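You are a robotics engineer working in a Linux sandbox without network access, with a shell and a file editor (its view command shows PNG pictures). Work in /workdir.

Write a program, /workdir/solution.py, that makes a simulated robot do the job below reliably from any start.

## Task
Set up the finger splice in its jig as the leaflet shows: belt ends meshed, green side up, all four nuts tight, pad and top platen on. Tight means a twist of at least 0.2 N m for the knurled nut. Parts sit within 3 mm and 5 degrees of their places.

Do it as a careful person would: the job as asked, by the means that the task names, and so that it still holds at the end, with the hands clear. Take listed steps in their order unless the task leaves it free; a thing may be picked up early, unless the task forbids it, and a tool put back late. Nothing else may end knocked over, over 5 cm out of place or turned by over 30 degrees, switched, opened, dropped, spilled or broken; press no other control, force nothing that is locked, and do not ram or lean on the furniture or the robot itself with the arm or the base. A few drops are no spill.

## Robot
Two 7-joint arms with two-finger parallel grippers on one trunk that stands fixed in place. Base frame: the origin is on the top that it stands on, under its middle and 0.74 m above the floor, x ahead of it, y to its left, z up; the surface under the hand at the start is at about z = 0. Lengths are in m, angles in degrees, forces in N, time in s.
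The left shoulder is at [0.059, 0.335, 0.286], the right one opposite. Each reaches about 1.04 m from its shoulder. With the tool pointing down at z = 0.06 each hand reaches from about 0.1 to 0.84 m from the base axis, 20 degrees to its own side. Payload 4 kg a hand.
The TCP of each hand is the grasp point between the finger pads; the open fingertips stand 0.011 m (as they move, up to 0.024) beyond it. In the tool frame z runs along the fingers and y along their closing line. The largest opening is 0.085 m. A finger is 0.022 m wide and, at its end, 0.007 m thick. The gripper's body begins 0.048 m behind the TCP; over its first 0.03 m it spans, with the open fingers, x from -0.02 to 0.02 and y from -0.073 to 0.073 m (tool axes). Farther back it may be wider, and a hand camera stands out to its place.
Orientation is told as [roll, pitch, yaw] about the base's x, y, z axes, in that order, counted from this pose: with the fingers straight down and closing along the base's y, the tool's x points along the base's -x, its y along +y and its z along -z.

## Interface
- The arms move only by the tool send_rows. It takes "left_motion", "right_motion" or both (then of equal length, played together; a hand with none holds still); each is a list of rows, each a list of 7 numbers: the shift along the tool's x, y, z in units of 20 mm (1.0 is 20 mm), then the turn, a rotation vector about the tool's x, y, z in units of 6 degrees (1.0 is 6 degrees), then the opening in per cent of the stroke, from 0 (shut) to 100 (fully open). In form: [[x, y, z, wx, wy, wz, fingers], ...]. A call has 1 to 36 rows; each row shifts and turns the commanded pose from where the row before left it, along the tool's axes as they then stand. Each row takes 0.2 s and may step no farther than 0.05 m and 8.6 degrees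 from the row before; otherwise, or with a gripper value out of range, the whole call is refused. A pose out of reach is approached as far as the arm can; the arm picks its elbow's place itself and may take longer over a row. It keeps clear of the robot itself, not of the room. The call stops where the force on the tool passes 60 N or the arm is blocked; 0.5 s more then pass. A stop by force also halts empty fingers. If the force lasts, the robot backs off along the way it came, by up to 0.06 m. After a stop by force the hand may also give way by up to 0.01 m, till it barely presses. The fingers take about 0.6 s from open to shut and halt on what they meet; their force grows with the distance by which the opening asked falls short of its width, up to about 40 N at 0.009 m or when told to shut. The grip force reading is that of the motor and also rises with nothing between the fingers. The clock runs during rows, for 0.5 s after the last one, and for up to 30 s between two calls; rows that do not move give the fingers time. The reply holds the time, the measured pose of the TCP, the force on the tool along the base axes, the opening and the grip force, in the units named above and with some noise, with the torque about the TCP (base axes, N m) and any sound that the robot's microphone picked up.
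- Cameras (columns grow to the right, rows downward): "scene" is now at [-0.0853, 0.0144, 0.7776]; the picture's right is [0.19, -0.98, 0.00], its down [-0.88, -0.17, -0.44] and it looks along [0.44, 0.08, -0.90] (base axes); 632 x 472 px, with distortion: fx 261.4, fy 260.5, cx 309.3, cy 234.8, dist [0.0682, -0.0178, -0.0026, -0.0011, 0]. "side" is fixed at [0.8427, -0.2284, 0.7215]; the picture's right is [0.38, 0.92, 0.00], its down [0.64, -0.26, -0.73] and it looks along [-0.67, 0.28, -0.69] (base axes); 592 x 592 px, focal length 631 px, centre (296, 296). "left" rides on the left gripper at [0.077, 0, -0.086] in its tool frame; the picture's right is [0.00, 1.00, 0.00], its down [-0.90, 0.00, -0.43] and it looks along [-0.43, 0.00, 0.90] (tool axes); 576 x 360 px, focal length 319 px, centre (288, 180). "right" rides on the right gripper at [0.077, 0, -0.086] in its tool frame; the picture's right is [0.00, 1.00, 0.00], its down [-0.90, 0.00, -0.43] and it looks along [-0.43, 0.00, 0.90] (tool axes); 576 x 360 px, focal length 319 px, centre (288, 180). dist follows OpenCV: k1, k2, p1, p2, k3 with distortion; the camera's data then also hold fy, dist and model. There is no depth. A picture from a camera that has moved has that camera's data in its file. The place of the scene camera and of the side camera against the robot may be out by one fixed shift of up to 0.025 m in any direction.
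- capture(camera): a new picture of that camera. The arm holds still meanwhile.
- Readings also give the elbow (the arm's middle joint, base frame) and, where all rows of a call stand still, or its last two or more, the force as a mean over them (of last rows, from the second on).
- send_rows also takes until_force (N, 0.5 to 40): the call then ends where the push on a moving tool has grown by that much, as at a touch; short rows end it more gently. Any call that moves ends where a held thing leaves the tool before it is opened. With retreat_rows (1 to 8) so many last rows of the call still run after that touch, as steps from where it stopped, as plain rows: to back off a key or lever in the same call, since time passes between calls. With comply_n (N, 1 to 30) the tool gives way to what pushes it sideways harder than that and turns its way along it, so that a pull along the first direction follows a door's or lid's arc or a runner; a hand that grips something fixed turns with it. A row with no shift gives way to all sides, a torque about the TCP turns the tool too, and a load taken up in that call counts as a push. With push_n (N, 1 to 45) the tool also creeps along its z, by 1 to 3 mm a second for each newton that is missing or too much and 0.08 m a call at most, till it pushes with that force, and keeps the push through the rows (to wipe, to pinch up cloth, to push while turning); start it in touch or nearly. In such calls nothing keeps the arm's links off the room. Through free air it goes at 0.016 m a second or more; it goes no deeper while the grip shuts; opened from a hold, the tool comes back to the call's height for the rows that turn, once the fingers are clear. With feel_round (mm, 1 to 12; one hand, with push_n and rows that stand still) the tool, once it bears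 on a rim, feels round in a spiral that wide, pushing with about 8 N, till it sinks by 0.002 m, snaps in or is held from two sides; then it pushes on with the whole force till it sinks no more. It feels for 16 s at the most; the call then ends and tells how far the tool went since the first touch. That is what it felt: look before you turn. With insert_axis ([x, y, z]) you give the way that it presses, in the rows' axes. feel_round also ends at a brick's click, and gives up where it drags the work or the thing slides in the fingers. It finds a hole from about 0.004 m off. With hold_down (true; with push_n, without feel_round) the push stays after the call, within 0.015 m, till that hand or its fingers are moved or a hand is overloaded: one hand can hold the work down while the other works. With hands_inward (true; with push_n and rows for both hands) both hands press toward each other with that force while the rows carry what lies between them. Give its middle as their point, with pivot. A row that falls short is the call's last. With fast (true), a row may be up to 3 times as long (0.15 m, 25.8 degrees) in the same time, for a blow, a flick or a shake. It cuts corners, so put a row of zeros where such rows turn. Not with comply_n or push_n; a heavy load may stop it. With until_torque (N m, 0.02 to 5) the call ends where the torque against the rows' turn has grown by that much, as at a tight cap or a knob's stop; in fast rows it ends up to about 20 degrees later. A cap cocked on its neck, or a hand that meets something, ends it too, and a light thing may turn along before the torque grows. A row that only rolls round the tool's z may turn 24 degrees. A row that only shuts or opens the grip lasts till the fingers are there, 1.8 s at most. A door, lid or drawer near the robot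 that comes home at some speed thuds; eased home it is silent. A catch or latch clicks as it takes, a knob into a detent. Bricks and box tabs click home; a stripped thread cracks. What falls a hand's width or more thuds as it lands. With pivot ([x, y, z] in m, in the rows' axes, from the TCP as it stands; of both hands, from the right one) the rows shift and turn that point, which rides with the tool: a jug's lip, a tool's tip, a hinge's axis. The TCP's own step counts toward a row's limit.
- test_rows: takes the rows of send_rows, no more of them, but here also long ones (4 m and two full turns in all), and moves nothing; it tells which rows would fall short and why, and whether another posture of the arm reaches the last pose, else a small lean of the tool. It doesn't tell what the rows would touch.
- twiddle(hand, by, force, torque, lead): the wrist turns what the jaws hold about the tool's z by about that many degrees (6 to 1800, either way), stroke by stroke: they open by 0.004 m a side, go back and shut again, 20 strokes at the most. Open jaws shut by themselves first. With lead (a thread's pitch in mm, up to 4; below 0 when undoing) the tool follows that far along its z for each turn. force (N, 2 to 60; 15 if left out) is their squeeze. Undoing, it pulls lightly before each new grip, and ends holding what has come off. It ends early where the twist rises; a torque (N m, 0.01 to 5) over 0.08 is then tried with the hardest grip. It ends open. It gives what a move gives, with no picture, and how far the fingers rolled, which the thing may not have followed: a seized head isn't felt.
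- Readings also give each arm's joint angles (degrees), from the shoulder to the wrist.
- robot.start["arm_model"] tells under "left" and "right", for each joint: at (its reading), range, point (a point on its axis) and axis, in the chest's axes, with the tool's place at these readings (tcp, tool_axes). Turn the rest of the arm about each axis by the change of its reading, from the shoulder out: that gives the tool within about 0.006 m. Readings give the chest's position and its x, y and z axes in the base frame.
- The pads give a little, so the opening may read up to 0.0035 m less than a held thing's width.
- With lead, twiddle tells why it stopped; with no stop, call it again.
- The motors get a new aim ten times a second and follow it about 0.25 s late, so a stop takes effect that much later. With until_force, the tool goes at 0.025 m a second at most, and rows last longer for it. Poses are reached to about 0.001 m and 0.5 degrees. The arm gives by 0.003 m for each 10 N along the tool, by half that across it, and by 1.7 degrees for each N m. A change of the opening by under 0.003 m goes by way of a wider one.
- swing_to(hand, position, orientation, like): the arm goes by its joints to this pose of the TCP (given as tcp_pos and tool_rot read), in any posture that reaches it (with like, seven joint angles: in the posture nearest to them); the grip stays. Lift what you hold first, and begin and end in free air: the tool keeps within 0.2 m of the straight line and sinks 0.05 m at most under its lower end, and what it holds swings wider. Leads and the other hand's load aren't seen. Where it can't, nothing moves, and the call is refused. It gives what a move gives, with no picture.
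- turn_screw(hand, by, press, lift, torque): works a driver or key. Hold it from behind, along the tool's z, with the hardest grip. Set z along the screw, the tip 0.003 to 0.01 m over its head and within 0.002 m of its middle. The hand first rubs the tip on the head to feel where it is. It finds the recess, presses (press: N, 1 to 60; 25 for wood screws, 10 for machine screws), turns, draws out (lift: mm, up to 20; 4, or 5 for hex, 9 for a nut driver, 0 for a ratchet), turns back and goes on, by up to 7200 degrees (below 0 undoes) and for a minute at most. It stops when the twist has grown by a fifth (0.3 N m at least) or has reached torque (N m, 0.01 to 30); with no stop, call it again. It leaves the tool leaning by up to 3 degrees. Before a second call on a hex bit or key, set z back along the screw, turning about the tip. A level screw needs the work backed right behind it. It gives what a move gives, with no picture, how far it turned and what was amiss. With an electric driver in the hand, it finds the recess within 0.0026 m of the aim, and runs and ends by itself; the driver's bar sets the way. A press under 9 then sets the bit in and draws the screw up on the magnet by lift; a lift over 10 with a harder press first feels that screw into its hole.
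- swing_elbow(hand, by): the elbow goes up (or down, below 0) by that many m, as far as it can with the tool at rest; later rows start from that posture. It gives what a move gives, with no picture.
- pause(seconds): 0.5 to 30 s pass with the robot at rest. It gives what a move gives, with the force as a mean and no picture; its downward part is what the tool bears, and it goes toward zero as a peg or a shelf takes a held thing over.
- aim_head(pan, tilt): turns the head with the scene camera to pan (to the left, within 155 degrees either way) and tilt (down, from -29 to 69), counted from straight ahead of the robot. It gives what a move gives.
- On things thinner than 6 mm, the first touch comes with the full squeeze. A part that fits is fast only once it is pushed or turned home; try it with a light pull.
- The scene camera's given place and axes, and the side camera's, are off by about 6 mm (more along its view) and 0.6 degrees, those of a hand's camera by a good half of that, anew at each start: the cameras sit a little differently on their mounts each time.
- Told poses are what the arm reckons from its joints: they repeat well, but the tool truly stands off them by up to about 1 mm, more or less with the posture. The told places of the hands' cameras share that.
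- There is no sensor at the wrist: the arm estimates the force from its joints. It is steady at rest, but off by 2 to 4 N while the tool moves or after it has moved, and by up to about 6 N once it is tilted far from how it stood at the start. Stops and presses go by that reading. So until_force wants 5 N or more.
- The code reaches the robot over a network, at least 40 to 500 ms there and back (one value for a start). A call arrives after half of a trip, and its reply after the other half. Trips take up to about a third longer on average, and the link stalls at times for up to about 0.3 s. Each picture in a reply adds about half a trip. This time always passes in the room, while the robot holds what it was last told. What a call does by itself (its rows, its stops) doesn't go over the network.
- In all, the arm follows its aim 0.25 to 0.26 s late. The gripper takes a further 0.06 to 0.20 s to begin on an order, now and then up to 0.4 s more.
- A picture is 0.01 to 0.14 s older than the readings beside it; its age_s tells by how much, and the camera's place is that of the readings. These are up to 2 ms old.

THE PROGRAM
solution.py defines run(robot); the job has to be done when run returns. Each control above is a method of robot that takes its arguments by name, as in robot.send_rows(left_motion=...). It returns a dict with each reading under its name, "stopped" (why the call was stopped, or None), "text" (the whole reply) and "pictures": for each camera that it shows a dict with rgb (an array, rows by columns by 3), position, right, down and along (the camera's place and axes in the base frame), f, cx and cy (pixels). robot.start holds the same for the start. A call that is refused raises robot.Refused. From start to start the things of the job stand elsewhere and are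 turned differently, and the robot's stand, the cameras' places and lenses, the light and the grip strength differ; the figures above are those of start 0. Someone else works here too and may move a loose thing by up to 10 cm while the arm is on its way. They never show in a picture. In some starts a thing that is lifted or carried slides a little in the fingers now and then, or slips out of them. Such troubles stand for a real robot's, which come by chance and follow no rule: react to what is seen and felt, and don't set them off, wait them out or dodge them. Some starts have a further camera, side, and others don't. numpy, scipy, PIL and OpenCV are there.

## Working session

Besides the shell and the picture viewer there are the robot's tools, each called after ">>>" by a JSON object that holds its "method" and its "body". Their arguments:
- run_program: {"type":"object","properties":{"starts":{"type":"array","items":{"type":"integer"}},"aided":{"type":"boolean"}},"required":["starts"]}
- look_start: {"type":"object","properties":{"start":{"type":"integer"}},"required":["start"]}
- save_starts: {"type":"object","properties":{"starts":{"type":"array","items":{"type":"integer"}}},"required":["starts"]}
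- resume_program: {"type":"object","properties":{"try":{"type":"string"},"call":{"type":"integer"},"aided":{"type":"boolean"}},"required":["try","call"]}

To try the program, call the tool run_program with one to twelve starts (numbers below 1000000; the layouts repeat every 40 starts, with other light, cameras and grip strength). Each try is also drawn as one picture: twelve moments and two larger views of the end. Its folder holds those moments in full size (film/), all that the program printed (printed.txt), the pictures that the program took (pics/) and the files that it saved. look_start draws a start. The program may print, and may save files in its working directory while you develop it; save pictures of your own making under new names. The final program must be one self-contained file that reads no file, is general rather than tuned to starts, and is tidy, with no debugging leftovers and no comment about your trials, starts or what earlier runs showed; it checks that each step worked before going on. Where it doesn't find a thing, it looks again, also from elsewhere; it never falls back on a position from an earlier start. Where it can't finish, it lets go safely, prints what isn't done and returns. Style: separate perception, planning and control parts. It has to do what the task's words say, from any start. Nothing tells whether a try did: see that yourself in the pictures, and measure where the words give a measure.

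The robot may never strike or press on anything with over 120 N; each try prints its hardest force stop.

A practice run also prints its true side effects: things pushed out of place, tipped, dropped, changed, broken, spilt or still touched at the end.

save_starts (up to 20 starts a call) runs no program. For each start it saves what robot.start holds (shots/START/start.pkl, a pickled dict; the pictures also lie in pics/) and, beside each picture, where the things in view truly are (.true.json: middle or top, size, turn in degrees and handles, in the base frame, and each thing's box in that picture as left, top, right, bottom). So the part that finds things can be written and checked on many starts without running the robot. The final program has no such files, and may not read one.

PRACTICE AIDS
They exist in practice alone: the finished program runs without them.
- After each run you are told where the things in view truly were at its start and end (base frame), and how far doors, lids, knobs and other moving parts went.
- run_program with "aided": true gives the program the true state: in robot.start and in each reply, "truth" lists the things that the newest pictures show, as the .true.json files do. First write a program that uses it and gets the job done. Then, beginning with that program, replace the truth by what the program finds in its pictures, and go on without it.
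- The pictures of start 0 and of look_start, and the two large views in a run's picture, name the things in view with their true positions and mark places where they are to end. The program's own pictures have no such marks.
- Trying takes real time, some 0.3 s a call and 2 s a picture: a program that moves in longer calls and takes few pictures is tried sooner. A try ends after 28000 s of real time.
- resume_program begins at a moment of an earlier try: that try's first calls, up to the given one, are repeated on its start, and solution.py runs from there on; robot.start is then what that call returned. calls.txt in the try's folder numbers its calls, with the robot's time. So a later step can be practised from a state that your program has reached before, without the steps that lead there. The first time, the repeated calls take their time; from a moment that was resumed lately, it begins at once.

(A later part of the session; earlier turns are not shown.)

```bash
cd /workdir/dev; sed -n 1,330p src/3_perception.py
```

```text
# ======================================================================================================
# Perception
# ======================================================================================================

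def log_colours(rgb):
    """Per pixel: log of red over green, of blue over green, and of green."""
    logs = np.log(cv2.GaussianBlur(rgb.astype(np.float32), (0, 0), 0.7) + 2)
    return np.dstack([logs[..., 0] - logs[..., 1], logs[..., 2] - logs[..., 1], logs[..., 1]])


def bench_tint(rgb):
    """The bench top's colour in a picture that shows mostly bench: the camera's white balance."""
    colours = log_colours(rgb).reshape(-1, 3)
    red, blue, light = colours.T
    beige = colours[(abs(red - 0.09) < 0.13) & (abs(blue + 0.2) < 0.11) & (light > np.median(light) - 0.3)]
    return np.median(beige[:, :2], 0) if len(beige) > 500 else np.array([0.09, -0.17])


# How well a pixel fits each colour, from its log colours less those of the bench.
COLOURS = {
    'bench': lambda r, b, l: ramp(abs(r), .12, .08) * ramp(abs(b), .10, .06) * ramp(l, -1, -.8),
    'green': lambda r, b, l: ramp(r, -.45, -.7) * ramp(l, -1.8, -1.4),
    'red': lambda r, b, l: ramp(r, .45, .62) * ramp(b, -.5, -.3),
    'yellow': lambda r, b, l: ramp(b + 1.2 * np.maximum(r, 0), -.2, -.36) * ramp(r, -.25, -.1),
    'brown': lambda r, b, l: (ramp(r, .09, .15) * ramp(r, .55, .42) * ramp(abs(r + b - .07), .17, .11)
                              * ramp(l, -.2, -.35)),
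    'wood': lambda r, b, l: ramp(r, .08, .14) * ramp(r, .6, .5) * ramp(abs(r + b + .17), .22, .14),
    'metal': lambda r, b, l: ramp(b, .08, .13) * ramp(l, -.7, -.45) * ramp(r, -.3, -.2),
    'paper': lambda r, b, l: ramp(b, .03, .07) * ramp(l, -.5, -.3) * ramp(r, -.25, -.15),
    'dark': lambda r, b, l: ramp(l, -.55, -.8) * ramp(b, 0, .08) * ramp(r, -.35, -.25),
}


def told_camera(picture):
    axes = np.column_stack([picture['right'], picture['down'], picture['along']])
    return pose(picture['position'], Rotation.from_matrix(axes).as_matrix())


class View:
    """A picture with its camera's pose; cover is what is known to be in the way."""

    def __init__(self, picture, camera, tint=None, cover=None):
        self.picture = picture
        self.rgb = np.asarray(picture['rgb'])
        self.tint = bench_tint(self.rgb) if tint is None else tint
        self.camera, self.eye = camera, camera[:3, 3]
        self.cover = cover or Boxes()
        self.maps = {}

    @cached_property
    def colours(self):
        colours = log_colours(self.rgb) - np.append(self.tint, 0).astype(np.float32)
        bench = (abs(colours[..., :2]) < 0.04).all(2) & (colours[..., 2] > 4)
        colours[..., 2] -= np.percentile(colours[..., 2][bench], 60) if bench.sum() > 200 else 5.3
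        return colours

    def colour(self, name):
        if name not in self.maps:
            self.maps[name] = COLOURS[name](*self.colours.transpose(2, 0, 1)).astype(np.float32)
        return self.maps[name]

    @cached_property
    def greenness(self):
        """The excess of green light, in which a belt's outline shows apart from its shadow and its underside."""
        return 255 * (self.rgb / 255) ** 2.2 @ (-0.8, 1.6, -0.8)

    def project(self, points):
        """Array coordinates (column, row) of points; far outside for those that are not ahead."""
        p = self.picture
        local = (points - self.eye) @ self.camera[:3, :3]
        x, y = np.moveaxis(local[..., :2] / np.maximum(local[..., 2:], 1e-3), -1, 0)
        r2 = x * x + y * y
        ahead = (local[..., 2] > 0.01) & (r2 < 3.5)
        if p.get('dist') is not None:
            k1, k2, p1, p2, k3 = p['dist']
            radial = 1 + r2 * (k1 + r2 * (k2 + r2 * k3))
            x, y = (x * radial + 2 * p1 * x * y + p2 * (r2 + 2 * x * x),
                    y * radial + p1 * (r2 + 2 * y * y) + 2 * p2 * x * y)
        pixels = np.stack([x * p['f'] + p['cx'], y * p.get('fy', p['f']) + p['cy']], -1) - 0.5
        return np.where(ahead[..., None], pixels, -1e4)

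    def inside(self, pixels, border=2):
        return ((pixels > border) & (pixels < np.array(self.rgb.shape[1::-1]) - 1 - border)).all(-1)

    def shows(self, points, cover=None):
        """For each point, whether it is in the picture with nothing known before it."""
        hiding = self.cover + cover if cover else self.cover
        return self.inside(self.project(points)) & ~hiding.hide(self.eye, points)

    def sample(self, name, points):
        pixels = np.rint(self.project(points)).astype(int)
        inside = self.inside(pixels, 0)
        return self.colour(name)[pixels[..., 1] * inside, pixels[..., 0] * inside] * inside

    def at_height(self, points, z):
        """Where the lines of sight through points meet the level plane at z."""
        return self.eye + (points - self.eye) * (self.eye[2] - z) / (self.eye[2] - points[..., 2:])

    def pixel_size(self, point):
        return norm(point - self.eye) / self.picture['f']


class TopView:
    """A view laid out as a map of the level plane at height z; what shows the cover counts as not seen."""

    def __init__(self, view, centre, half, z, step, cover=None):
        self.view, self.step = view, step
        ticks = np.arange(-half, half, step)
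        x, y = np.meshgrid(centre[0] + ticks, centre[1] + ticks)
        self.points = np.dstack([x, y, np.full_like(x, z)])
        self.pixels = view.project(self.points).astype(np.float32)
        sparse = view.at_height(self.points[::2, ::2], 0)
        seen = view.shows(sparse.reshape(-1, 3), cover).reshape(sparse.shape[:2])
        self.seen = np.kron(seen, np.ones((2, 2)))[:len(x), :len(x)].astype(np.float32)

    def colour(self, name):
        return cv2.remap(self.view.colour(name), self.pixels, None, cv2.INTER_LINEAR) * self.seen

    def stencil(self, outline, yaw, radius, grow=0.0):
        """An outline, turned and grown, as a filter kernel."""
        half = int(radius / self.step) + 1
        corners = outline @ turn(UP * yaw)[:2, :2].T / self.step
        fine = np.zeros((3 * (2 * half + 1),) * 2, np.uint8)
        corners = np.rint((corners + half) * 3 + 1).astype(np.int32)
        cv2.fillPoly(fine, [corners], 255)
        if grow:
            cv2.polylines(fine, [corners], True, 255, max(1, round(6 * grow / self.step)))
        return cv2.resize(fine, (2 * half + 1,) * 2, interpolation=cv2.INTER_AREA).astype(np.float32) / 255

    def mean_under(self, layer, kernel, window=np.s_[:, :]):
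        """The layer's mean under the kernel at each place; what is not seen counts as nothing in part."""
        total, seen = (cv2.filter2D(image[window], -1, kernel, borderType=cv2.BORDER_CONSTANT)
                       for image in (layer, self.seen))
        return total / np.maximum(seen, 0.75 * kernel.sum())


def best_place(top, score_at, yaws, window=np.s_[:, :]):
    """Score, point and yaw of the best match, where score_at(yaw) is a map over the window."""
    best = (-1.0, None, 0.0)
    for yaw in yaws:
        scores = score_at(yaw)
        index = np.unravel_index(scores.argmax(), scores.shape)
        if scores[index] > best[0]:
            best = (float(scores[index]), top.points[window][index], yaw)
    return best


def find_jig(view, centre, half):
    """Rough pose of the empty jig: a dark plate with two bright beds, bench all round. None if not seen."""
    def search(centre, half, step, yaws):
        top = TopView(view, centre, half + 0.18, 15 * MM, step)
        layers = [top.colour(name) for name in ('dark', 'metal', 'bench')]

        def score_at(yaw):
            plate = top.stencil(rectangle(300, 110), yaw, 0.18)
            beds = sum(top.stencil(rectangle(52, 90) + (78 * MM * s, 0), yaw, 0.18) for s in SIGNS)
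            around = top.stencil(rectangle(300, 110), yaw, 0.18, 15 * MM) - plate
            return np.prod([top.mean_under(*pair) for pair in zip(layers, (plate - beds, beds, around))], 0)
        return best_place(top, score_at, yaws)

    score, point, yaw = search(centre, half, 5 * MM, np.arange(0, 180, 5) * DEG)
    score, point, yaw = search(point, 10 * MM, 1.5 * MM, yaw + np.arange(-4, 5) * DEG)
    return level_pose(*point[:2], 0, yaw) if score > 0.25 else None


def find_leaflet(view, jig):
    """Pose of the leaflet, which faces one long side of the jig. None if not seen."""
    def border(margin):
        k = np.linspace(0, 1, 12)
        low, high, side = margin, 0.297 - margin, 0.21 - margin
        up, across = low + (high - low) * k, side * (2 * k - 1)
        edges = ((up, 0 * k + side), (up, 0 * k - side), (0 * k + low, across), (0 * k + high, across))
        return apply(SHEET, np.vstack([np.column_stack([x, y, 0 * k]) for x, y in edges]))

    def best(frames, margin):
        frames = np.array(frames)
        inner, outer = (view.sample('paper', border(m) @ frames[:, :3, :3].transpose(0, 2, 1)
                                    + frames[:, None, :3, 3]).mean(1) for m in (margin, -margin))
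        return (inner - outer).max(), frames[(inner - outer).argmax()]

    places = itertools.product(np.arange(.08, .42, .015), np.arange(-.3, .31, .02), np.arange(-35, 36, 5) * DEG)
    places = [level_pose(x, y, 0, yaw) for x, y, yaw in places]
    score, found = max((best(jig @ level_pose(0, 0, 0, s * np.pi / 2) @ places, 14 * MM) for s in SIGNS),
                       key=lambda result: result[0])
    steps = np.arange(-5, 6)
    nudges = [level_pose(4 * MM * x, 4 * MM * y, 0, yaw * DEG) for x, y, yaw in itertools.product(*[steps] * 3)]
    score, found = best(found @ nudges, 6 * MM)
    return found if score > 0.3 else None


def has_knob(view, frame):
    knob = apply(frame, np.column_stack([circle(6 * MM, 8), np.full(8, 33 * MM)]))
    return view.sample('dark', knob).mean() > 0.5


def find_parts(view, centre, half, cover, kinds=KINDS, floor=None):
    """Rough poses of the loose parts that lie around centre, matched by colour and outline.

    Parts are taken to lie on the bench or on their stands, with bench around them, unless floor gives
    another height to look at.
    """
    step = np.clip(view.pixel_size(np.append(centre[:2], 0)) * 1.5, 1.5 * MM, 2.5 * MM)
    top = TopView(view, centre, half, (floor or 0) + 10 * MM, step, cover)
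    bench = np.minimum(top.colour('bench') + top.colour('wood'), 1)
    layers = {colour: top.colour(colour) for colour in {kind.colour for kind in kinds}}
    found = []
    for kind in kinds:
        layer = layers[kind.colour]
        area = cv2.contourArea((kind.outline / step).astype(np.float32))
        radius = norm(kind.outline, axis=1).max() + 12 * MM
        pad = int(radius / step) + 2
        blobs = cv2.connectedComponentsWithStats((layer > 0.5).astype(np.uint8))[2][1:]
        for left, upper, width, height, size in blobs:
            if not 0.35 * area < size < 3 * area + (60 * MM / step) ** 2:
                continue
            window = np.s_[max(0, upper - pad):upper + height + pad, max(0, left - pad):left + width + pad]

            def score_at(yaw):
                body = top.stencil(kind.outline, yaw, radius)
                ring = (top.stencil(kind.outline, yaw, radius, 10 * MM)
                        - top.stencil(kind.outline, yaw, radius, 3 * MM))
                score = top.mean_under(layer, body, window) - top.mean_under(layer, ring, window)
                return score if floor else score * ramp(top.mean_under(bench, ring, window), 0.1, 0.35)

            while (layer[window] > 0.5).sum() > 0.35 * area:
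                yaws = np.arange(0, 360 / kind.symmetry, 6) * DEG if kind.symmetry else [0.0]
                score, point, yaw = best_place(top, score_at, yaws, window)
                if score < 0.58 - 1.4 * view.pixel_size(point) / np.ptp(kind.outline[:, 0]):
                    break
                if kind.symmetry:
                    score, point, yaw = best_place(top, score_at, yaw + np.arange(-4, 5, 2) * DEG, window)
                foot = floor or kind.stand
                x, y, _ = view.at_height(point, foot + (kind.waist + kind.height) / 2)
                frame = level_pose(x, y, foot, yaw)
                local = apply(inverse(level_pose(*point, yaw)), top.points[window])[..., :2]
                layer[window][(abs(local) < abs(kind.outline).max(0) + 4 * MM).all(-1)] = 0
                if kind is not TOP_PLATEN or has_knob(view, frame):
                    found.append(Part(kind, frame, 4 * view.pixel_size(point)))
    return found


def bare_bench(view, points, cover):
    """For each point, whether the view shows bare bench there."""
    return view.shows(points, cover) & (view.sample('bench', points) > 0.5)


def edge_points(outline, z_of, spacing):
    """Rows of point, outward direction and tangent along a closed outline.

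    z_of(middle, outward) gives an edge's height, or None to leave it out.
    """
    rows = []
    for start, end in zip(outline, np.roll(outline, -1, 0)):
        length = norm(end - start)
        along = (end - start) / length
        outward = np.array([along[1], -along[0]])
        z = z_of((start + end) / 2, outward)
        margin = min(2.5 * MM / length, 0.5)
        if z is not None:
            rows += [(*(start + (end - start) * k), z, *outward, 0, *along, 0)
                     for k in np.linspace(margin, 1 - margin, max(1, int(length / spacing)))]
    return np.reshape(rows, (-1, 9))


def flat_edges(kind, eye):
    def outline_height(middle, outward):
        return kind.waist if kind.sides_alike and (eye[:2] - middle) @ outward > 0 else kind.height

    rims = [edge_points(circle(kind.bore / 2, 20)[::-1] + (x, 0), lambda *_: kind.height, 1) for x in kind.holes]
    rows = np.vstack([edge_points(kind.outline, outline_height, 3 * MM), *rims])
    return rows[~KNOB.grown(2 * MM).hide(eye, rows[:, :3])] if kind is TOP_PLATEN else rows


def nut_edges(eye):
    """A nut's outline, and the rim of its bore where that faces the eye."""
    outward = np.column_stack([circle(1, 24), np.zeros(24)])
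    around = np.cross(UP, outward)
    groups = []
    for (radius, low, high), other in itertools.permutations((NUT_HUB, NUT_HEAD)):
        facing = outward @ eye > radius
        rows = [np.hstack([radius * outward + z * UP, outward + end * UP, around])[facing != (end * (eye[2] - z) > 0)]
                for z, end in ((low, -1), (high, 1))]
        if norm(eye[:2]) > 0.7 * abs(eye[2]):
            angles = np.arctan2(eye[1], eye[0]) + np.arccos(radius / norm(eye[:2])) * np.array(SIGNS)
            rows += [(radius * np.cos(a), radius * np.sin(a), z, np.cos(a), np.sin(a), 0, *UP)
                     for a in angles for z in np.arange(low + 2 * MM, high - 1 * MM, 2 * MM)]
        rows = np.vstack(rows)
        other = Boxes.post(0, 0, other[0], other[2] - other[1]).at(pose(other[1] * UP))
        groups.append(rows[~other.hide(eye, 2 * rows[:, :3] - eye)])
    for z, end, bore in ((0, -1, 7.2 * MM), (NUT.height, 1, NUT.bore)):
        if end * (eye[2] - z) > 0.4 * norm(eye[:2]):
            groups.append(np.hstack([bore / 2 * outward + z * UP, -outward, around]))
    return np.vstack(groups)


def part_edges(kind):
    """The edges of a part that an eye (in its frame) sees well, by the colour on their inner side."""
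    def edges(eye):
        if kind not in NUTS:
            return {kind.colour: flat_edges(kind, eye)}
        rest = nut_at_rest(kind)
        rows = nut_edges(apply(inverse(rest), eye)).reshape(-1, 3, 3) @ rest[:3, :3].T
        rows[:, 0] += rest[:3, 3]
        return {kind.colour: rows.reshape(-1, 9)}
    return edges


def jig_edges(eye):
    """The far top edges of the jig's base, and the top edges of its beds."""
    base = edge_points(rectangle(300.2, 109.9), lambda middle, outward:
                       9.25 * MM if (eye[:2] - middle) @ outward < 0 else None, 4 * MM)
    beds = np.vstack([edge_points(rectangle(51.8, 89.9) + (78.1 * MM * s, 0), lambda *_: 20 * MM, 2.5 * MM)
                      for s in SIGNS])
    base = base[~(JIG_BEDS + JIG_FITTINGS).grown(1.5 * MM).hide(eye, base[:, :3])]
    beds = beds[~JIG_FITTINGS.grown(1 * MM).hide(eye, beds[:, :3])]
    return {'dark': base, 'metal': beds}


def measure_edges(view, frame, rows, colour, reach):
    """Looks along each edge point's normal in the picture. Gives the pixel found, the normal, the contrast."""
    points, outward = apply(frame, rows[:, :3]), rows[:, 3:6] @ frame[:3, :3].T
    pixels = view.project(points)
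    along = view.project(points + 1e-4 * rows[:, 6:] @ frame[:3, :3].T) - pixels
    along /= norm(along, axis=1)[:, None] + 1e-12
    normal = along[:, ::-1] * (1, -1)
    normal *= np.sign(((view.project(points + 1e-4 * outward) - pixels) * normal).sum(1))[:, None]
    offsets = np.arange(-reach - 3, reach + 3.01, 0.5)
    places = (pixels[:, None] + offsets[:, None] * normal[:, None]
              + np.array([-1, 0, 1])[:, None, None, None] * along[:, None])
```

```bash
cd /workdir/dev; sed -n 331,612p src/3_perception.py
```

```text
    def profile(image):
        return map_coordinates(image, (places[..., 1], places[..., 0]), float, 1, 'nearest').mean(0)

    layers = [view.greenness] if colour == 'green' else view.rgb.transpose(2, 0, 1)
    channels = np.dstack([profile(layer) for layer in layers])
    slope = 2 * norm(gaussian_filter1d(channels, 1.5, 1, 1), axis=2)
    own = profile(view.colour(colour))
    inner, outer = np.roll(own, 5, 1), np.roll(own, -5, 1)
    strength = slope * (0.1 + inner) * (1.4 - outer) * np.exp(-0.5 * (offsets / (1.5 * reach)) ** 2)
    peak = (slope >= np.roll(slope, 1, 1)) & (slope > np.roll(slope, -1, 1)) & (abs(offsets) <= reach)
    index, k = np.arange(len(rows)), (strength * peak).argmax(1).clip(1, len(offsets) - 2)
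    before, at, after = (slope[index, k + d] for d in (-1, 0, 1))
    offset = offsets[k] + 0.25 * (before - after) / np.minimum(before - 2 * at + after, -1e-6)
    contrast = at * peak[index, k] * (inner[index, k] > 0.2)
    return pixels + offset[:, None] * normal, normal, contrast


@dataclass
class Fit:
    pose: np.ndarray
    share: float                    # of the edge points in view that lie on an edge of the picture
    count: int

    @property
    def good(self):
        return self.share > 0.6 and self.count >= 15


def fit_edges(view, edges, expected, spread, cover=None, start=None, reach=8):
    """Moves a model until its edges lie on those of the picture.

    spread holds how far it may be from the expected pose: along and about the axes of that pose.
    """
    spread = np.array(spread)
    values = np.zeros(6)
    if start is not None:
        offset = inverse(expected) @ start
        values = np.append(offset[:3, 3], turn_vector(offset[:3, :3]))
    for radius in (reach, 0.6 * reach, 3, 2):
        frame = expected @ small_pose(values)
        groups = {colour: rows[view.shows(apply(frame, rows[:, :3]), cover)]
                  for colour, rows in edges(apply(inverse(frame), view.eye)).items()}
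        points = np.vstack(list(groups.values()))[:, :3]
        if len(points) < 10:
            return Fit(frame, 0.0, 0)
        found, normal, contrast = (np.concatenate(column) for column in zip(
            *[measure_edges(view, frame, rows, colour, radius) for colour, rows in groups.items() if len(rows)]))

        def misses(values):
            return ((view.project(apply(expected @ small_pose(values), points)) - found) * normal).sum(1)

        for scale in np.linspace(0.5 * radius, 0.2 * radius, 4):
            miss = misses(values)
            slopes = np.column_stack([(misses(values + 1e-5 * axis) - miss) / 1e-5 for axis in np.eye(6)])
            weights = ramp(contrast, 4, 12) / (1 + (miss / scale) ** 2) ** 2 / 0.7 ** 2
            matrix = slopes.T * weights @ slopes + np.diag(spread ** -2.0)
            values -= np.linalg.solve(matrix, slopes.T * weights @ miss + values / spread ** 2)
    on_edge = (abs(misses(values)) < 1.2) & (contrast > 5)
    return Fit(expected @ small_pose(values), on_edge.mean(), int(on_edge.sum()))


def spread_of(x, y, z, roll, pitch, yaw):
    """A spread given in mm and degrees."""
    return np.array([x * MM, y * MM, z * MM, roll * DEG, pitch * DEG, yaw * DEG])


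def best_fit(view, kind, expected, spread, starts, cover=None, reach=8):
    """The best of the fits from several starts (offsets from the expected pose); a clear one ends it."""
    best = None
    if not kind.symmetry:
        spread = spread * (1, 1, 1, 1, 1, 1e-3)
    for start in starts:
        fit = fit_edges(view, part_edges(kind), expected, spread, cover, expected @ start, reach)
        if best is None or fit.share * fit.count > best.share * best.count:
            best = fit
        if best.good and best.share > 0.9:
            break
    return best


def fit_jig(view, expected, cover=None, reach=8):
    return fit_edges(view, jig_edges, expected, spread_of(4, 4, 3, 0.4, 0.4, 1.5), cover, reach=reach)


def fit_lying(view, part, cover=None, floors=()):
    """A part at rest with its exact pose, or None: level on some floor if that fits, else as it leans."""
    middle = apply(part.pose, UP * (part.kind.waist + part.kind.height) / 2)
    floors = {0.0, part.kind.stand, part.pose[2, 3], *floors}

    def level_fits(kind, yaws):
        for floor in floors:
            x, y, _ = view.at_height(middle, floor + (kind.waist + kind.height) / 2)
            yield kind, best_fit(view, kind, level_pose(x, y, floor, yaw_of(part.pose)),
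                                 spread_of(10, 10, 0.1, 0.1, 0.1, 200 if kind.tip else 10),
                                 [level_pose(0, 0, 0, yaw * DEG) for yaw in yaws], cover)

    def merit(option):
        kind, fit = option
        return fit.good * (fit.share - 0.05 * (kind.tip > 0))

    surroundings = middle + np.column_stack([circle(17 * MM, 8), np.zeros(8)])
    any_way_up = part.kind in NUTS and part.blur and view.shows(surroundings).all()
    kinds = (NUT, NUT_ON_HEAD) if any_way_up else (part.kind,)
    kind, fit = max((option for kind in kinds for option in level_fits(kind, [0])), key=merit)
    if any_way_up and merit((kind, fit)) < 0.8:
        toppled = (option for kind in (NUT_LEANING, NUT_ON_SIDE) for option in level_fits(kind, range(-165, 180, 30)))
        kind, fit = max([(kind, fit), *toppled], key=merit)
    if fit.share < 0.85:
        leans = [pose()] + [small_pose(spread_of(0, 0, 5, *angles, 0))
                            for angles in ((18, 0), (-18, 0), (0, 12), (0, -12))]
        leaning = best_fit(view, kind, fit.pose, spread_of(10, 10, 15, 20, 20, 10),
                           [inverse(fit.pose) @ part.pose] + leans, cover, 10)
        if leaning.share > fit.share + 0.12 and leaning.pose[2, 3] > -1.5 * MM:
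            fit = leaning
    return Part(kind, fit.pose) if fit.good else None


def fit_held(view, kind, expected):
    """Exact pose of a part between the jaws, where it can slide along them and swivel about their line."""
    if kind in NUTS:
        spread = spread_of(4, 1.5, 0.3, 0.3, 1, 1)
    else:
        spread = spread_of(4, 1.5, 1, 0.4, 2, 1)
    fit = best_fit(view, kind, expected, spread, [pose()])
    if fit.good and fit.share > 0.8:
        return fit
    slides = [small_pose(spread_of(x, 0, z, 0, pitch, 0))
              for x, z, pitch in itertools.product((0, 6, -6), (0, -4), (0, 10, -10))]
    slid = best_fit(view, kind, expected, spread_of(10, 1.5, 6, 1, 20, 1), slides, reach=12)
    return slid if slid.share > fit.share + 0.1 else fit


def lies_true(view, seat, jig, cover):
    """Whether a view shows a part lying flat and straight in its seat."""
    place, play = jig @ seat.pose, 0.7 if seat.kind.holes else 2
    fit = best_fit(view, seat.kind, place, spread_of(play, play, 3, 1, 3, 2), [pose()],
                   cover + JIG_POSTS.at(jig).grown(1.5 * MM), 5)
    offset = inverse(place) @ fit.pose
    rise = (seat.kind.outline @ offset[2, :2]).max() + offset[2, 3]
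    return fit.good and (abs(offset[:2, 3]) < (2.7 * MM, 1.6 * MM)).all() and rise < 3 * MM


def calibrate(told_mount, sightings):
    """A hand camera's true pose in the tool frame, and the jig's pose.

    Each sighting holds the tool's pose and the jig's pose in the camera's frame.
    """
    marks = np.column_stack([rectangle(160, 90), np.full(4, 20 * MM)])
    tool, seen = sightings[0]
    first = tool @ told_mount @ seen

    def unpack(values):
        return (told_mount @ small_pose(values[:6]),
                level_pose(*first[:2, 3] + values[6:8], 0, yaw_of(first) + values[8]))

    def misses(values):
        mount, jig = unpack(values)
        errors = [apply(tool @ mount @ seen, marks) - apply(jig, marks) for tool, seen in sightings]
        return np.append(np.ravel(errors) / (0.5 * MM), values[:6] / spread_of(4, 4, 4, 0.4, 0.4, 0.4))

    return unpack(least_squares(misses, np.zeros(9), x_scale=1e-3).x)


class World:
    """What is known of the things on the bench."""

    def __init__(self):
        self.jig = None
        self.leaflet = None
        self.seats = jig_seats()
        self.parts = []
        self.close_view = None      # the latest view that gave exact poses
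        self.mislaid = None         # the kind of part that may have fallen on the jig

    def next_seat(self):
        return next((seat for seat in self.seats if not seat.done), None)

    def mate(self, seat):
        """The seat of the other nut on the same bar."""
        return next(other for other in self.seats if other.kind is NUT and other is not seat
                    and np.isclose(other.pose[0, 3], seat.pose[0, 3]))

    def seated(self, colour=None):
        return sum((seat.kind.solid.at(self.jig @ seat.pose) for seat in self.seats
                    if seat.filled and colour in (None, seat.kind.colour)), Boxes())

    @property
    def built(self):
        """The jig with the parts that sit in it."""
        return Boxes() if self.jig is None else JIG.at(self.jig) + self.seated()

    @property
    def leaflet_solid(self):
        return Boxes() if self.leaflet is None else LEAFLET.at(self.leaflet)

    @property
    def fixtures(self):
        return self.built + self.leaflet_solid

    def over_jig(self, frame, margin=0.0):
        return (abs((inverse(self.jig) @ frame)[:2, 3]) < JIG_BASE.half[0, :2] + margin).all()

    def loose(self, kind):
        return [part for part in self.parts if part.kind.name == kind.name]

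    def missing(self, kind):
        """Whether fewer parts of a kind are known than are still needed."""
        return len(self.loose(kind)) < sum(seat.kind is kind and not seat.filled for seat in self.seats)

    def next_parts(self, kind):
        """The parts of a kind to choose from: one that is in the way on the jig comes first."""
        parts = self.loose(kind)
        return [part for part in parts if self.over_jig(part.pose)] or parts

    def loose_solid(self, but=None, exact=False):
        return sum((part.solid for part in self.parts if part is not but and not (exact and part.blur)), Boxes())

    def clutter(self, part, tool, opening):
        """The share of the ground under the open fingertips that is seen not to be bare bench."""
        if part.blur or part.pose[2, 3] > 3 * MM:
            return 0.0
        tips = apply(tool, [(x * MM, side * (opening / 2 + y * MM), finger_reach(opening))
                            for x in (-11, 0, 11) for y in (1, 5, 9) for side in SIGNS]) * (1, 1, 0)
        view = self.close_view
        return np.mean(view.shows(tips, part.solid.grown(1 * MM)) & (view.sample('bench', tips) < 0.3))

    def exact(self, view, part, others):
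        """A part with its exact pose, if a view from close by shows it; else None."""
        if not self.over_jig(part.pose, 20 * MM):
            return fit_lying(view, part, others + self.fixtures)
        cover = others + JIG_POSTS.at(self.jig) + self.seated(part.kind.colour).grown(-0.5 * MM)
        return fit_lying(view, part, cover, JIG_LEVELS)

    def on_jig(self, view):
        """Rough poses of the mislaid parts that a view from close by shows on the jig."""
        kind, centre = self.mislaid, self.jig[:3, 3]
        if kind is None or view.pixel_size(centre) > 1 * MM:
            return []
        found = find_parts(view, centre, 0.22, self.seated(kind.colour).grown(1 * MM), [kind], 18 * MM)
        return [part for part in found if self.over_jig(part.pose, 20 * MM)]

    def note(self, view, centre, half):
        """Takes in the loose parts that a view shows around centre."""
        def same(a, b):
            return a.kind.name == b.kind.name and gap(a.pose, b.pose)[0] < 15 * MM + a.blur + b.blur

        def in_sight(part):
            place = part.pose[:3, 3] + UP * part.kind.height
            corners = place + np.column_stack([circle(15 * MM + part.blur, 6), np.zeros(6)])
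            return (abs(place[:2] - centre[:2]).max() < half - 30 * MM and view.shows(corners, self.fixtures).all()
                    and 4 * view.pixel_size(place) < max(1.2 * part.blur, 3.5 * MM))

        kinds = [kind for kind in KINDS if any(seat.kind is kind and not seat.filled for seat in self.seats)]
        rough = self.on_jig(view)
        rough += [part for part in find_parts(view, centre, half, self.fixtures, kinds)
                  if not any(same(part, other) for other in rough)]
        found = []
        for part in rough:
            if part.blur < 3.5 * MM:
                exact = self.exact(view, part, sum((other.solid for other in rough if other is not part), Boxes()))
                if exact:
                    self.close_view = view
                part = exact or replace(part, blur=6 * MM)
            found.append(part)
        kept = [old for old in self.parts if not in_sight(old)
                and not any(same(old, new) and new.blur <= old.blur for new in found)]
        self.parts = kept + [new for new in found if not any(same(old, new) for old in kept)]

    def check(self, view, part):
        """Takes in a close look at a part. Gives the exactly known parts of its kind around there."""
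        def near():
            return [other for other in self.loose(part.kind)
                    if not other.blur and gap(other.pose, part.pose)[0] < 30 * MM + part.blur]

        self.parts.remove(part)
        self.note(view, part.pose[:3, 3], 0.17)
        if not near() and not part.blur:
            self.parts += filter(None, [self.exact(view, part, self.loose_solid(exact=True))])
            self.close_view = view
        return near()
```

```bash
cd /workdir/dev; cat src/4_planning.py
```

```text
# ======================================================================================================
# Planning
# ======================================================================================================

CARRY_HEIGHT = 70 * MM              # of a part's foot; clears all that lies on the bench or in the jig
RELEASE_PLAY = 4 * MM


class Chain:
    """An arm's joints, and the way in which they follow a path of the tool."""

    def __init__(self, model, chest):
        self.zero, self.limits = np.radians(model['at']), np.radians(model['range'])
        self.points = apply(chest, model['point'])
        axes = np.array(model['axis']) @ chest[:3, :3].T
        self.axes = axes / norm(axes, axis=1)[:, None]
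        self.tool = chest @ pose(model['tcp'], np.transpose(model['tool_axes']))
        self.shoulder = np.append(self.points[0, :2], self.points[1, 2])
        self.column = Boxes.post(*self.shoulder[:2], 47 * MM, self.shoulder[2] + 50 * MM)
        aside = level_pose(*self.shoulder[:2], 0, np.sign(self.shoulder[1]) * 65 * DEG)
        self.parked = aside @ level_pose(0.45, 0, 0.33, np.pi) @ pose(axes=POINTING_DOWN)
        upper, lower = norm(np.diff(self.points[[1, 3, 5]], axis=0), axis=1)
        bends = np.array([self.limits[3, 1] - 1 * DEG, 14 * DEG])
        self.near, self.far = np.sqrt(upper ** 2 + lower ** 2 + 2 * upper * lower * np.cos(bends))

    def forward(self, joints):
        """The tool's pose, and each joint's point and axis."""
        spin, shift, points, axes = np.eye(3), np.zeros(3), [], []
        for point, axis, angle in zip(self.points, self.axes, joints - self.zero):
            points.append(spin @ point + shift)
            axes.append(spin @ axis)
            spin = spin @ turn(axis * angle)
            shift = points[-1] - spin @ point
        return pose(shift, spin) @ self.tool, np.array(points), np.array(axes)

    def follow(self, joints, path):
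        """The joint angles along a path, by the least joint motion; None if they leave their good range."""
        margins = np.array([4, 4, 55, 0.5, 55, 3, 6]) * DEG
        low = np.minimum(self.limits[:, 0] + margins, joints - 0.2 * DEG)
        high = np.maximum(self.limits[:, 1] - margins, joints + 0.2 * DEG)
        trail = []
        for target in path:
            for _ in range(2):
                tool, points, axes = self.forward(joints)
                error = np.append(target[:3, 3] - tool[:3, 3], turn_vector(target[:3, :3] @ tool[:3, :3].T))
                rates = np.hstack([np.cross(axes, tool[:3, 3] - points), axes])
                step = rates @ np.linalg.solve(rates.T @ rates + 1e-6 * np.eye(6), error)
                joints = joints + step
            if abs(step).max() > 0.1 or (joints < low).any() or (joints > high).any():
                return None
            trail.append(joints)
        return trail

    def links(self, joints):
        shoulder, elbow, wrist = self.forward(joints)[1][[1, 3, 5]]
        return Boxes.rod(shoulder, elbow, 0.048) + Boxes.rod(elbow, wrist, 0.045)

    def strain(self, *tools):
        """A cost that grows toward the ends of the arm's reach, and is infinite beyond them."""
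        spans = [norm(apply(tool, WRIST) - self.shoulder) for tool in tools]
        spare = min(min(spans) - self.near, self.far - max(spans))
        return 0.8 * max(0.0, 1 - spare / 0.04) if spare > 0 else np.inf

    def raised(self, tool, height):
        """A tool pose lifted to a height, and drawn in as far as it must be to stay in reach."""
        tool = shifted(tool, UP * max(0.0, height - tool[2, 3]))
        *outward, rise = apply(tool, WRIST) - self.shoulder
        share = min(1.0, np.sqrt((self.far - 0.04) ** 2 - rise ** 2) / norm(outward))
        return shifted(tool, np.append(outward, 0) * (share - 1))

    def azimuth(self, tool):
        x, y, _ = apply(tool, WRIST) - self.shoulder
        return np.arctan2(y, x)

    def twist(self, tool):
        """How far the hand is turned from the middle of its range, where its camera is on the outside."""
        return wrapped(yaw_of(tool) - self.azimuth(tool))

    def upright(self, point, twist):
        """The pose of the tool pointing down at a point, with that twist."""
        tool = pose(point, POINTING_DOWN)
        return pose(point, turn(UP * (twist - self.twist(tool))) @ POINTING_DOWN)


def sweep(start, end, centre, angle, bend):
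    """Poses from start to end that turn by angle about the vertical.

    The wrist goes straight with bend 0, and on an arc round centre with bend 1.
    """
    ends = [complex(*(apply(frame, WRIST) - centre)[:2]) for frame in (start, end)]
    swing = np.angle(ends[1] / ends[0])
    lean = turn_vector(turn(-UP * angle) @ end[:3, :3] @ start[:3, :3].T)

    def at(k):
        arc = (abs(ends[0]) * (1 - k) + abs(ends[1]) * k) * np.exp(1j * (np.angle(ends[0]) + swing * k))
        wrist = (ends[0] * (1 - k) + ends[1] * k) * (1 - bend) + arc * bend
        axes = turn(UP * angle * k) @ turn(lean * k) @ start[:3, :3]
        x, y = (centre - axes @ WRIST)[:2] + (wrist.real, wrist.imag)
        return pose((x, y, start[2, 3] * (1 - k) + end[2, 3] * k), axes)

    speed = 6 * norm(np.diff([at(k)[:3, 3] for k in np.linspace(0, 1, 7)], axis=0), axis=1).max()
    count = int(max(speed / (42 * MM), np.hypot(angle, norm(lean)) / (7.5 * DEG))) + 1
    return [at(k) for k in np.arange(1, count + 1) / count]


def orbit(tool, axis_frame, angle, pitch=0.0):
    """Poses that carry the tool round a frame's z axis by angle, rising by pitch for each turn."""
    count = int(abs(angle) / (8.2 * DEG)) + 1
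    local = inverse(axis_frame) @ tool
    return [axis_frame @ level_pose(0, 0, pitch * a / (2 * np.pi), a) @ local
            for a in angle * np.arange(1, count + 1) / count]


def above(frame):
    """A part's pose, lifted to where it is carried."""
    return shifted(frame, UP * (max(CARRY_HEIGHT - frame[2, 3], 35 * MM) + 50 * MM * np.sin(slope_of(frame))))


@dataclass(eq=False)
class Grip:
    """A way to hold a part."""
    kind: Kind
    hold: np.ndarray                # the tool in the part's frame
    play: float = 0.0               # between each open jaw and the part
    cost: float = 0.0
    righted: 'Grip' = None          # how a part that has fallen is held as it is set down again
    span: float = None              # of the part between the jaws, if that is not its width

    @property
    def placing(self):
        return self.righted or self

    @property
    def width(self):
        return self.span or self.kind.width

    @property
    def opening(self):
        return self.width + 2 * self.play

    @cached_property
    def hand(self):
        """The hand on its way down and as it shuts, in the tool frame."""
        return gripper(self.opening) + fingers(self.width)

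    @property
    def load(self):
        return self.kind.solid.at(inverse(self.hold))


def leaning_tool(lean):
    """The axes of the tool leaning about its closing line, away from its camera."""
    return turn((0, lean, 0)) @ POINTING_DOWN


@lru_cache
def grips_of(kind, lean, places):
    axes = leaning_tool(lean)
    corner = np.array([HALF_FINGER * (1 - lean / (45 * DEG)), 0, kind.tip_height])
    tool = pose(corner + axes @ (HALF_FINGER, 0, -finger_reach(kind.width)), axes)
    yaws = np.arange(0, 360, 180 if kind.symmetry else 15) * DEG
    return [Grip(kind, level_pose(place, 0, 0, yaw) @ tool, 7 * MM, 4 * lean + 0.25 * rank)
            for rank, place in enumerate(places) for yaw in yaws]


@lru_cache
def righting_grips(kind):
    """Grips with which a toppled nut is taken, turned up by a quarter turn at most, and set down."""
    righted = NUT_ON_SIDE if kind is NUT_ON_HEAD else NUT
    change = nut_at_rest(righted) @ inverse(nut_at_rest(kind))
    head = apply(nut_at_rest(kind), NUT_HEAD[1:].mean() * UP)
    reach = finger_reach(kind.width)
    corners = [(HALF_FINGER * s, 0, reach) for s in SIGNS]
    grips = []
    for lean, facing in itertools.product(np.arange(-40, 61, 10) * DEG, SIGNS):
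        last_lean = lean - facing * (kind.tip - righted.tip)
        if -41 * DEG < last_lean < 61 * DEG:
            axes = np.diag([facing, facing, 1]) @ leaning_tool(lean)
            holds = [pose(head - axes @ (x * MM, 0, reach - depth * MM), axes)
                     for depth in range(8, -3, -1) for x in (0, 2, -2, 4, -4)]
            holds = [hold for hold in holds
                     if min(apply(frame, corners)[:, 2].min() for frame in (hold, change @ hold)) > 0.6 * MM]
            cost = abs(lean + last_lean - 25 * DEG) + 0.3 * (lean > last_lean)
            grips += [Grip(kind, spin @ hold, 7 * MM, cost, Grip(righted, change @ hold))
                      for hold in holds[:1] for spin in like_poses(kind, pose())]
    return grips


def upright_grips(part, grips):
    """These grips for a flat part that lies askew, with the hand upright: the part stays aslant in the jaws."""
    kind = part.kind
    level = inverse(part.pose) @ level_pose(*part.pose[:3, 3], yaw_of(part.pose))
    upright = []
    for grip in grips:
        x = grip.hold[0, 3]
        section = apply(inverse(level), [(x, s * kind.width / 2, z) for s in SIGNS for z in (0, kind.height)])
        foot = pose((0, section[:, 1].mean(), section[:, 2].min() + 1 * MM))
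        span = np.ptp(section[:, 1])
        righted = Grip(kind, pose((0, 0, foot[2, 3] - apply(inverse(level), kind.outline @ np.eye(2, 3))[:, 2].min()))
                       @ grip.hold, span=span)
        upright.append(Grip(kind, level @ foot @ grip.hold, grip.play, grip.cost + 0.3, righted, span))
    return upright


def seating_grips(part):
    """The grips with which a part may go into the jig. A nut has to be held upright, to be turned."""
    kind = part.kind
    leans = [] if kind.tip or part.askew else [0] if kind is NUT else range(0, 41, 10)
    return [grip for lean in leans for grip in grips_of(kind, lean * DEG, kind.grip_places)]


def fetching_grips(part):
    """The grips with which a part may be moved on the bench."""
    kind = part.kind
    if kind.tip:
        return righting_grips(kind)
    places = kind.grip_places + kind.spare_places
    grips = [grip for lean in range(0, 61, 10) for grip in grips_of(kind, lean * DEG, places)]
    return grips + upright_grips(part, grips) if part.askew and kind is not NUT else grips


@dataclass(eq=False)
class Plan:
    """How an arm takes a part to a goal."""
    arm: object
    part: Part
    grip: Grip
    goal: np.ndarray                # the part's pose there
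    seated: bool                    # whether the goal is its seat, or a stop on the bench
    approach: list                  # legs, each a list of tool poses
    path: list                      # all tool poses of the plan


class Space:
    """The room in which one arm moves, while the other is parked."""

    def __init__(self, world, arm, other, slack):
        self.world, self.arm, self.chain = world, arm, arm.chain
        far_arm = other.chain
        self.leaflet = world.leaflet_solid.grown(4 * MM - slack)
        robot = (TRUNK + self.chain.column + far_arm.column + gripper(FULL_OPENING).at(far_arm.parked)
                 + Boxes.rod(far_arm.shoulder + 0.1 * UP, apply(far_arm.parked, WRIST), 0.05))
        upright = self.leaflet + robot.grown(4 * MM - slack)
        built = world.built.grown(-1 * MM - slack / 4)
        self.solid = upright + built
        self.wide = upright.grown(14 * MM) + built

    def trail(self, joints, path, body, solid):
        """The joint angles at the end of a path, or None if the arm cannot go it with that body."""
        if body.at(*path).touch(solid):
            return None
        trail = self.chain.follow(joints, path)
        if trail is None or sum(map(self.chain.links, trail[::-3]), Boxes()).touch(self.leaflet):
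            return None
        return trail[-1]

    def detours(self, start, end):
        """Yields the poses to pass between start and end: none, above them, or beside one of them."""
        yield []
        for height in (0.2, 0.36):
            yield [self.chain.raised(frame, height) for frame in (start, end) if frame[2, 3] < height]
        sides = [shifted(frame, (x, y, 0.05)) for frame in (start, end) for x, y in circle(0.16, 8)]
        sides.sort(key=lambda side: gap(start, side)[0] + gap(side, end)[0])
        yield from ([side] for side in sides if self.chain.strain(side) < 0.5)

    def routes(self, joints, start, end, body):
        """Yields legs from start to end, the plainest first, with the joint angles at their end."""
        chain = self.chain
        solid = self.solid if body.at(start, end).touch(self.wide) else self.wide
        for stops, bend, other_way in itertools.product(self.detours(start, end), (1, 0), (False, True)):
            legs = []
            for first, last in zip([start] + stops, stops + [end]):
                angle = wrapped(yaw_of(last) - yaw_of(first))
                if abs(angle) > 20 * DEG:
                    angle = (chain.twist(last) - chain.twist(first)
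                             + wrapped(chain.azimuth(last) - chain.azimuth(first)))
                    angle -= other_way * np.copysign(2 * np.pi, angle)
                legs.append(sweep(first, last, chain.shoulder, angle, bend))
            reached = self.trail(joints, sum(legs, []), body, solid)
            if reached is not None:
                yield legs, reached

    def route(self, end):
        """Legs that take the arm, with what it holds, to a tool pose; None if there are none."""
        return next(self.routes(self.arm.joints, self.arm.tool, end, self.arm.body), (None,))[0]

    def dip_cost(self, hand, tool, hover):
        """What it costs to lower the hand from hover to tool; infinite if it does not fit there."""
        cost = self.chain.strain(tool, hover)
        if np.isinf(cost):
            return cost
        hand = hand.at(tool, hover)
        if hand.touch(self.wide):
            cost += np.inf if hand.touch(self.solid) else 0.7
        return cost + 0.05 * self.chain.twist(tool) ** 2

    def grasp(self, part, grip):
        """The cost of taking a part with a grip, and the grip, narrower where that is needed."""
        tool, hover = part.pose @ grip.hold, above(part.pose) @ grip.hold
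        cost = self.dip_cost(grip.hand, tool, hover)
        if np.isinf(cost):
            return cost, grip
        distance, angle = gap(self.arm.tool, hover)
        cost += distance + 0.03 * angle + 0.3 * (part.blur > 0) + 0.3 * self.arm.parked
        if part.blur:
            return cost + grip.cost, grip
        others = self.world.loose_solid(but=part, exact=True).grown(1 * MM)
        options = [(np.inf if option.hand.at(tool).touch(others) else
                    option.cost + 4 * self.world.clutter(part, tool, option.opening), option)
                   for option in (grip, replace(grip, play=2.5 * MM, cost=grip.cost + 0.5))]
        extra, grip = min(options, key=lambda option: option[0])
        return cost + extra, grip

    def placing_cost(self, grip, goal):
        return self.dip_cost(replace(grip, play=RELEASE_PLAY).hand, goal @ grip.hold, above(goal) @ grip.hold)

    def carry(self, joints, start, grip, goals):
        """Goal, legs and way down for a part held at the tool pose start; None if there is no way."""
        body = gripper(grip.width) + grip.load
        costs = [self.placing_cost(grip, goal) + np.dot(gap(start, goal @ grip.hold), (1, 0.1)) for goal in goals]
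        for goal in [goals[k] for k in np.argsort(costs)[:3] if np.isfinite(costs[k])]:
            hover = above(goal) @ grip.hold
            down = line(hover, goal @ grip.hold)
            for legs, reached in itertools.islice(self.routes(joints, start, hover, body), 2):
                if self.chain.follow(reached, down + line(down[-1], hover)):
                    return goal, legs, down
        return None


class Planner:
    """Chooses arm, grip and route."""

    def __init__(self, world, arms):
        self.world, self.arms = world, arms
        self.failures = []          # tool poses at which a grasp went wrong

    def space(self, arm, slack=0.0):
        """The arm's room. What was planned with none has some slack left when it comes to be done."""
        return Space(self.world, arm, next(other for other in self.arms if other is not arm), slack)

    def choices(self, arms, parts, grips, goals):
        """The cheapest ways to take one of the parts, as (space, part, grip)."""
        choices = []
        for space, part in itertools.product(map(self.space, arms), parts):
            for grip in grips(part):
                cost, grip = space.grasp(part, grip)
                if np.isfinite(cost):
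                    cost += min(space.placing_cost(grip.placing, goal) for goal in goals[::1 + len(goals) // 12])
                    cost += 2 * sum(max(np.divide(gap(part.pose @ grip.hold, failure), (6 * MM, 20 * DEG))) < 1
                                    for failure in self.failures)
                    choices.append((cost, space, part, grip))
        choices.sort(key=lambda choice: choice[0])
        return [choice[1:] for choice in choices[:30] if np.isfinite(choice[0])]

    def plans(self, arms, parts, grips, goals, seated):
        """Yields plans that take one of the parts to one of the goals, the best first."""
        for space, part, grip in self.choices(arms, parts, grips, goals) if goals else ():
            arm, hover = space.arm, above(part.pose) @ grip.hold
            dip = line(hover, part.pose @ grip.hold) + line(part.pose @ grip.hold, hover)
            body = gripper(max(grip.opening, arm.width))
            for legs, joints in itertools.islice(space.routes(arm.joints, arm.tool, hover, body), 2):
                lifted = arm.chain.follow(joints, dip)
                carry = lifted and space.carry(lifted[-1], hover, grip.placing, goals)
                if carry:
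                    goal, onward, down = carry
                    yield Plan(arm, part, grip, goal, seated, legs, sum(legs + [dip] + onward + [down], []))
                    break

    def seat_poses(self, seat):
        return like_poses(seat.kind, self.world.jig @ seat.pose)

    def direct_plans(self, arms, parts, seat):
        """Plans that take a part straight to its seat."""
        return self.plans(arms, parts, seating_grips, self.seat_poses(seat), True)

    def fetch_plans(self, arms, parts, seat, view):
        """Plans that move a part to a stop on the bench, from where it can be taken to its seat."""
        return self.plans(arms, parts, fetching_grips, self.free_stops(seat, view), False)

    def free_stops(self, seat, view):
        """Poses on bare bench, near the jig, from which an upright hand takes a part to this seat with ease."""
        kind, world = seat.kind, self.world
        taken = world.fixtures + world.loose_solid()
        reach = abs(kind.outline).max(0) + (15 * MM, 27 * MM)
        room = Boxes((0, 0, 0.02), np.eye(3), (*reach, 0.02))
        floor = np.array([(x, y, 0) for x in np.linspace(-1, 1, 15) * reach[0]
                          for y in np.linspace(-1, 1, 7) * reach[1]])
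        served = [(space, grip) for space in map(self.space, self.arms) for grip in grips_of(kind, 0, kind.grip_places)[:2]
                  if any(np.isfinite(space.placing_cost(grip, goal)) for goal in self.seat_poses(seat))]
        places = apply(world.jig, [(x, y, 0) for x, y in itertools.product(np.arange(-.45, .46, .03), repeat=2)])
        stops, used = [], []
        for place in sorted(places[places[:, 0] > 0.12], key=lambda place: norm(place - world.jig[:3, 3])):
            if len(used) < 6 and all(norm(place - other) > 0.1 for other in used):
                frames = like_poses(kind, level_pose(*place, yaw_of(world.jig)))
                if kind.symmetry:
                    frames = [frames[0] @ level_pose(0, 0, 0, yaw * DEG) for yaw in range(0, 360, 30)]
                frames = [frame for frame in frames if not room.at(frame).touch(taken)
                          and bare_bench(view, apply(frame, floor), taken).all()]
                if any(space.placing_cost(grip, frame) < 0.5 for space, grip in served for frame in frames):
                    used.append(place)
                    stops += frames
        return stops
```

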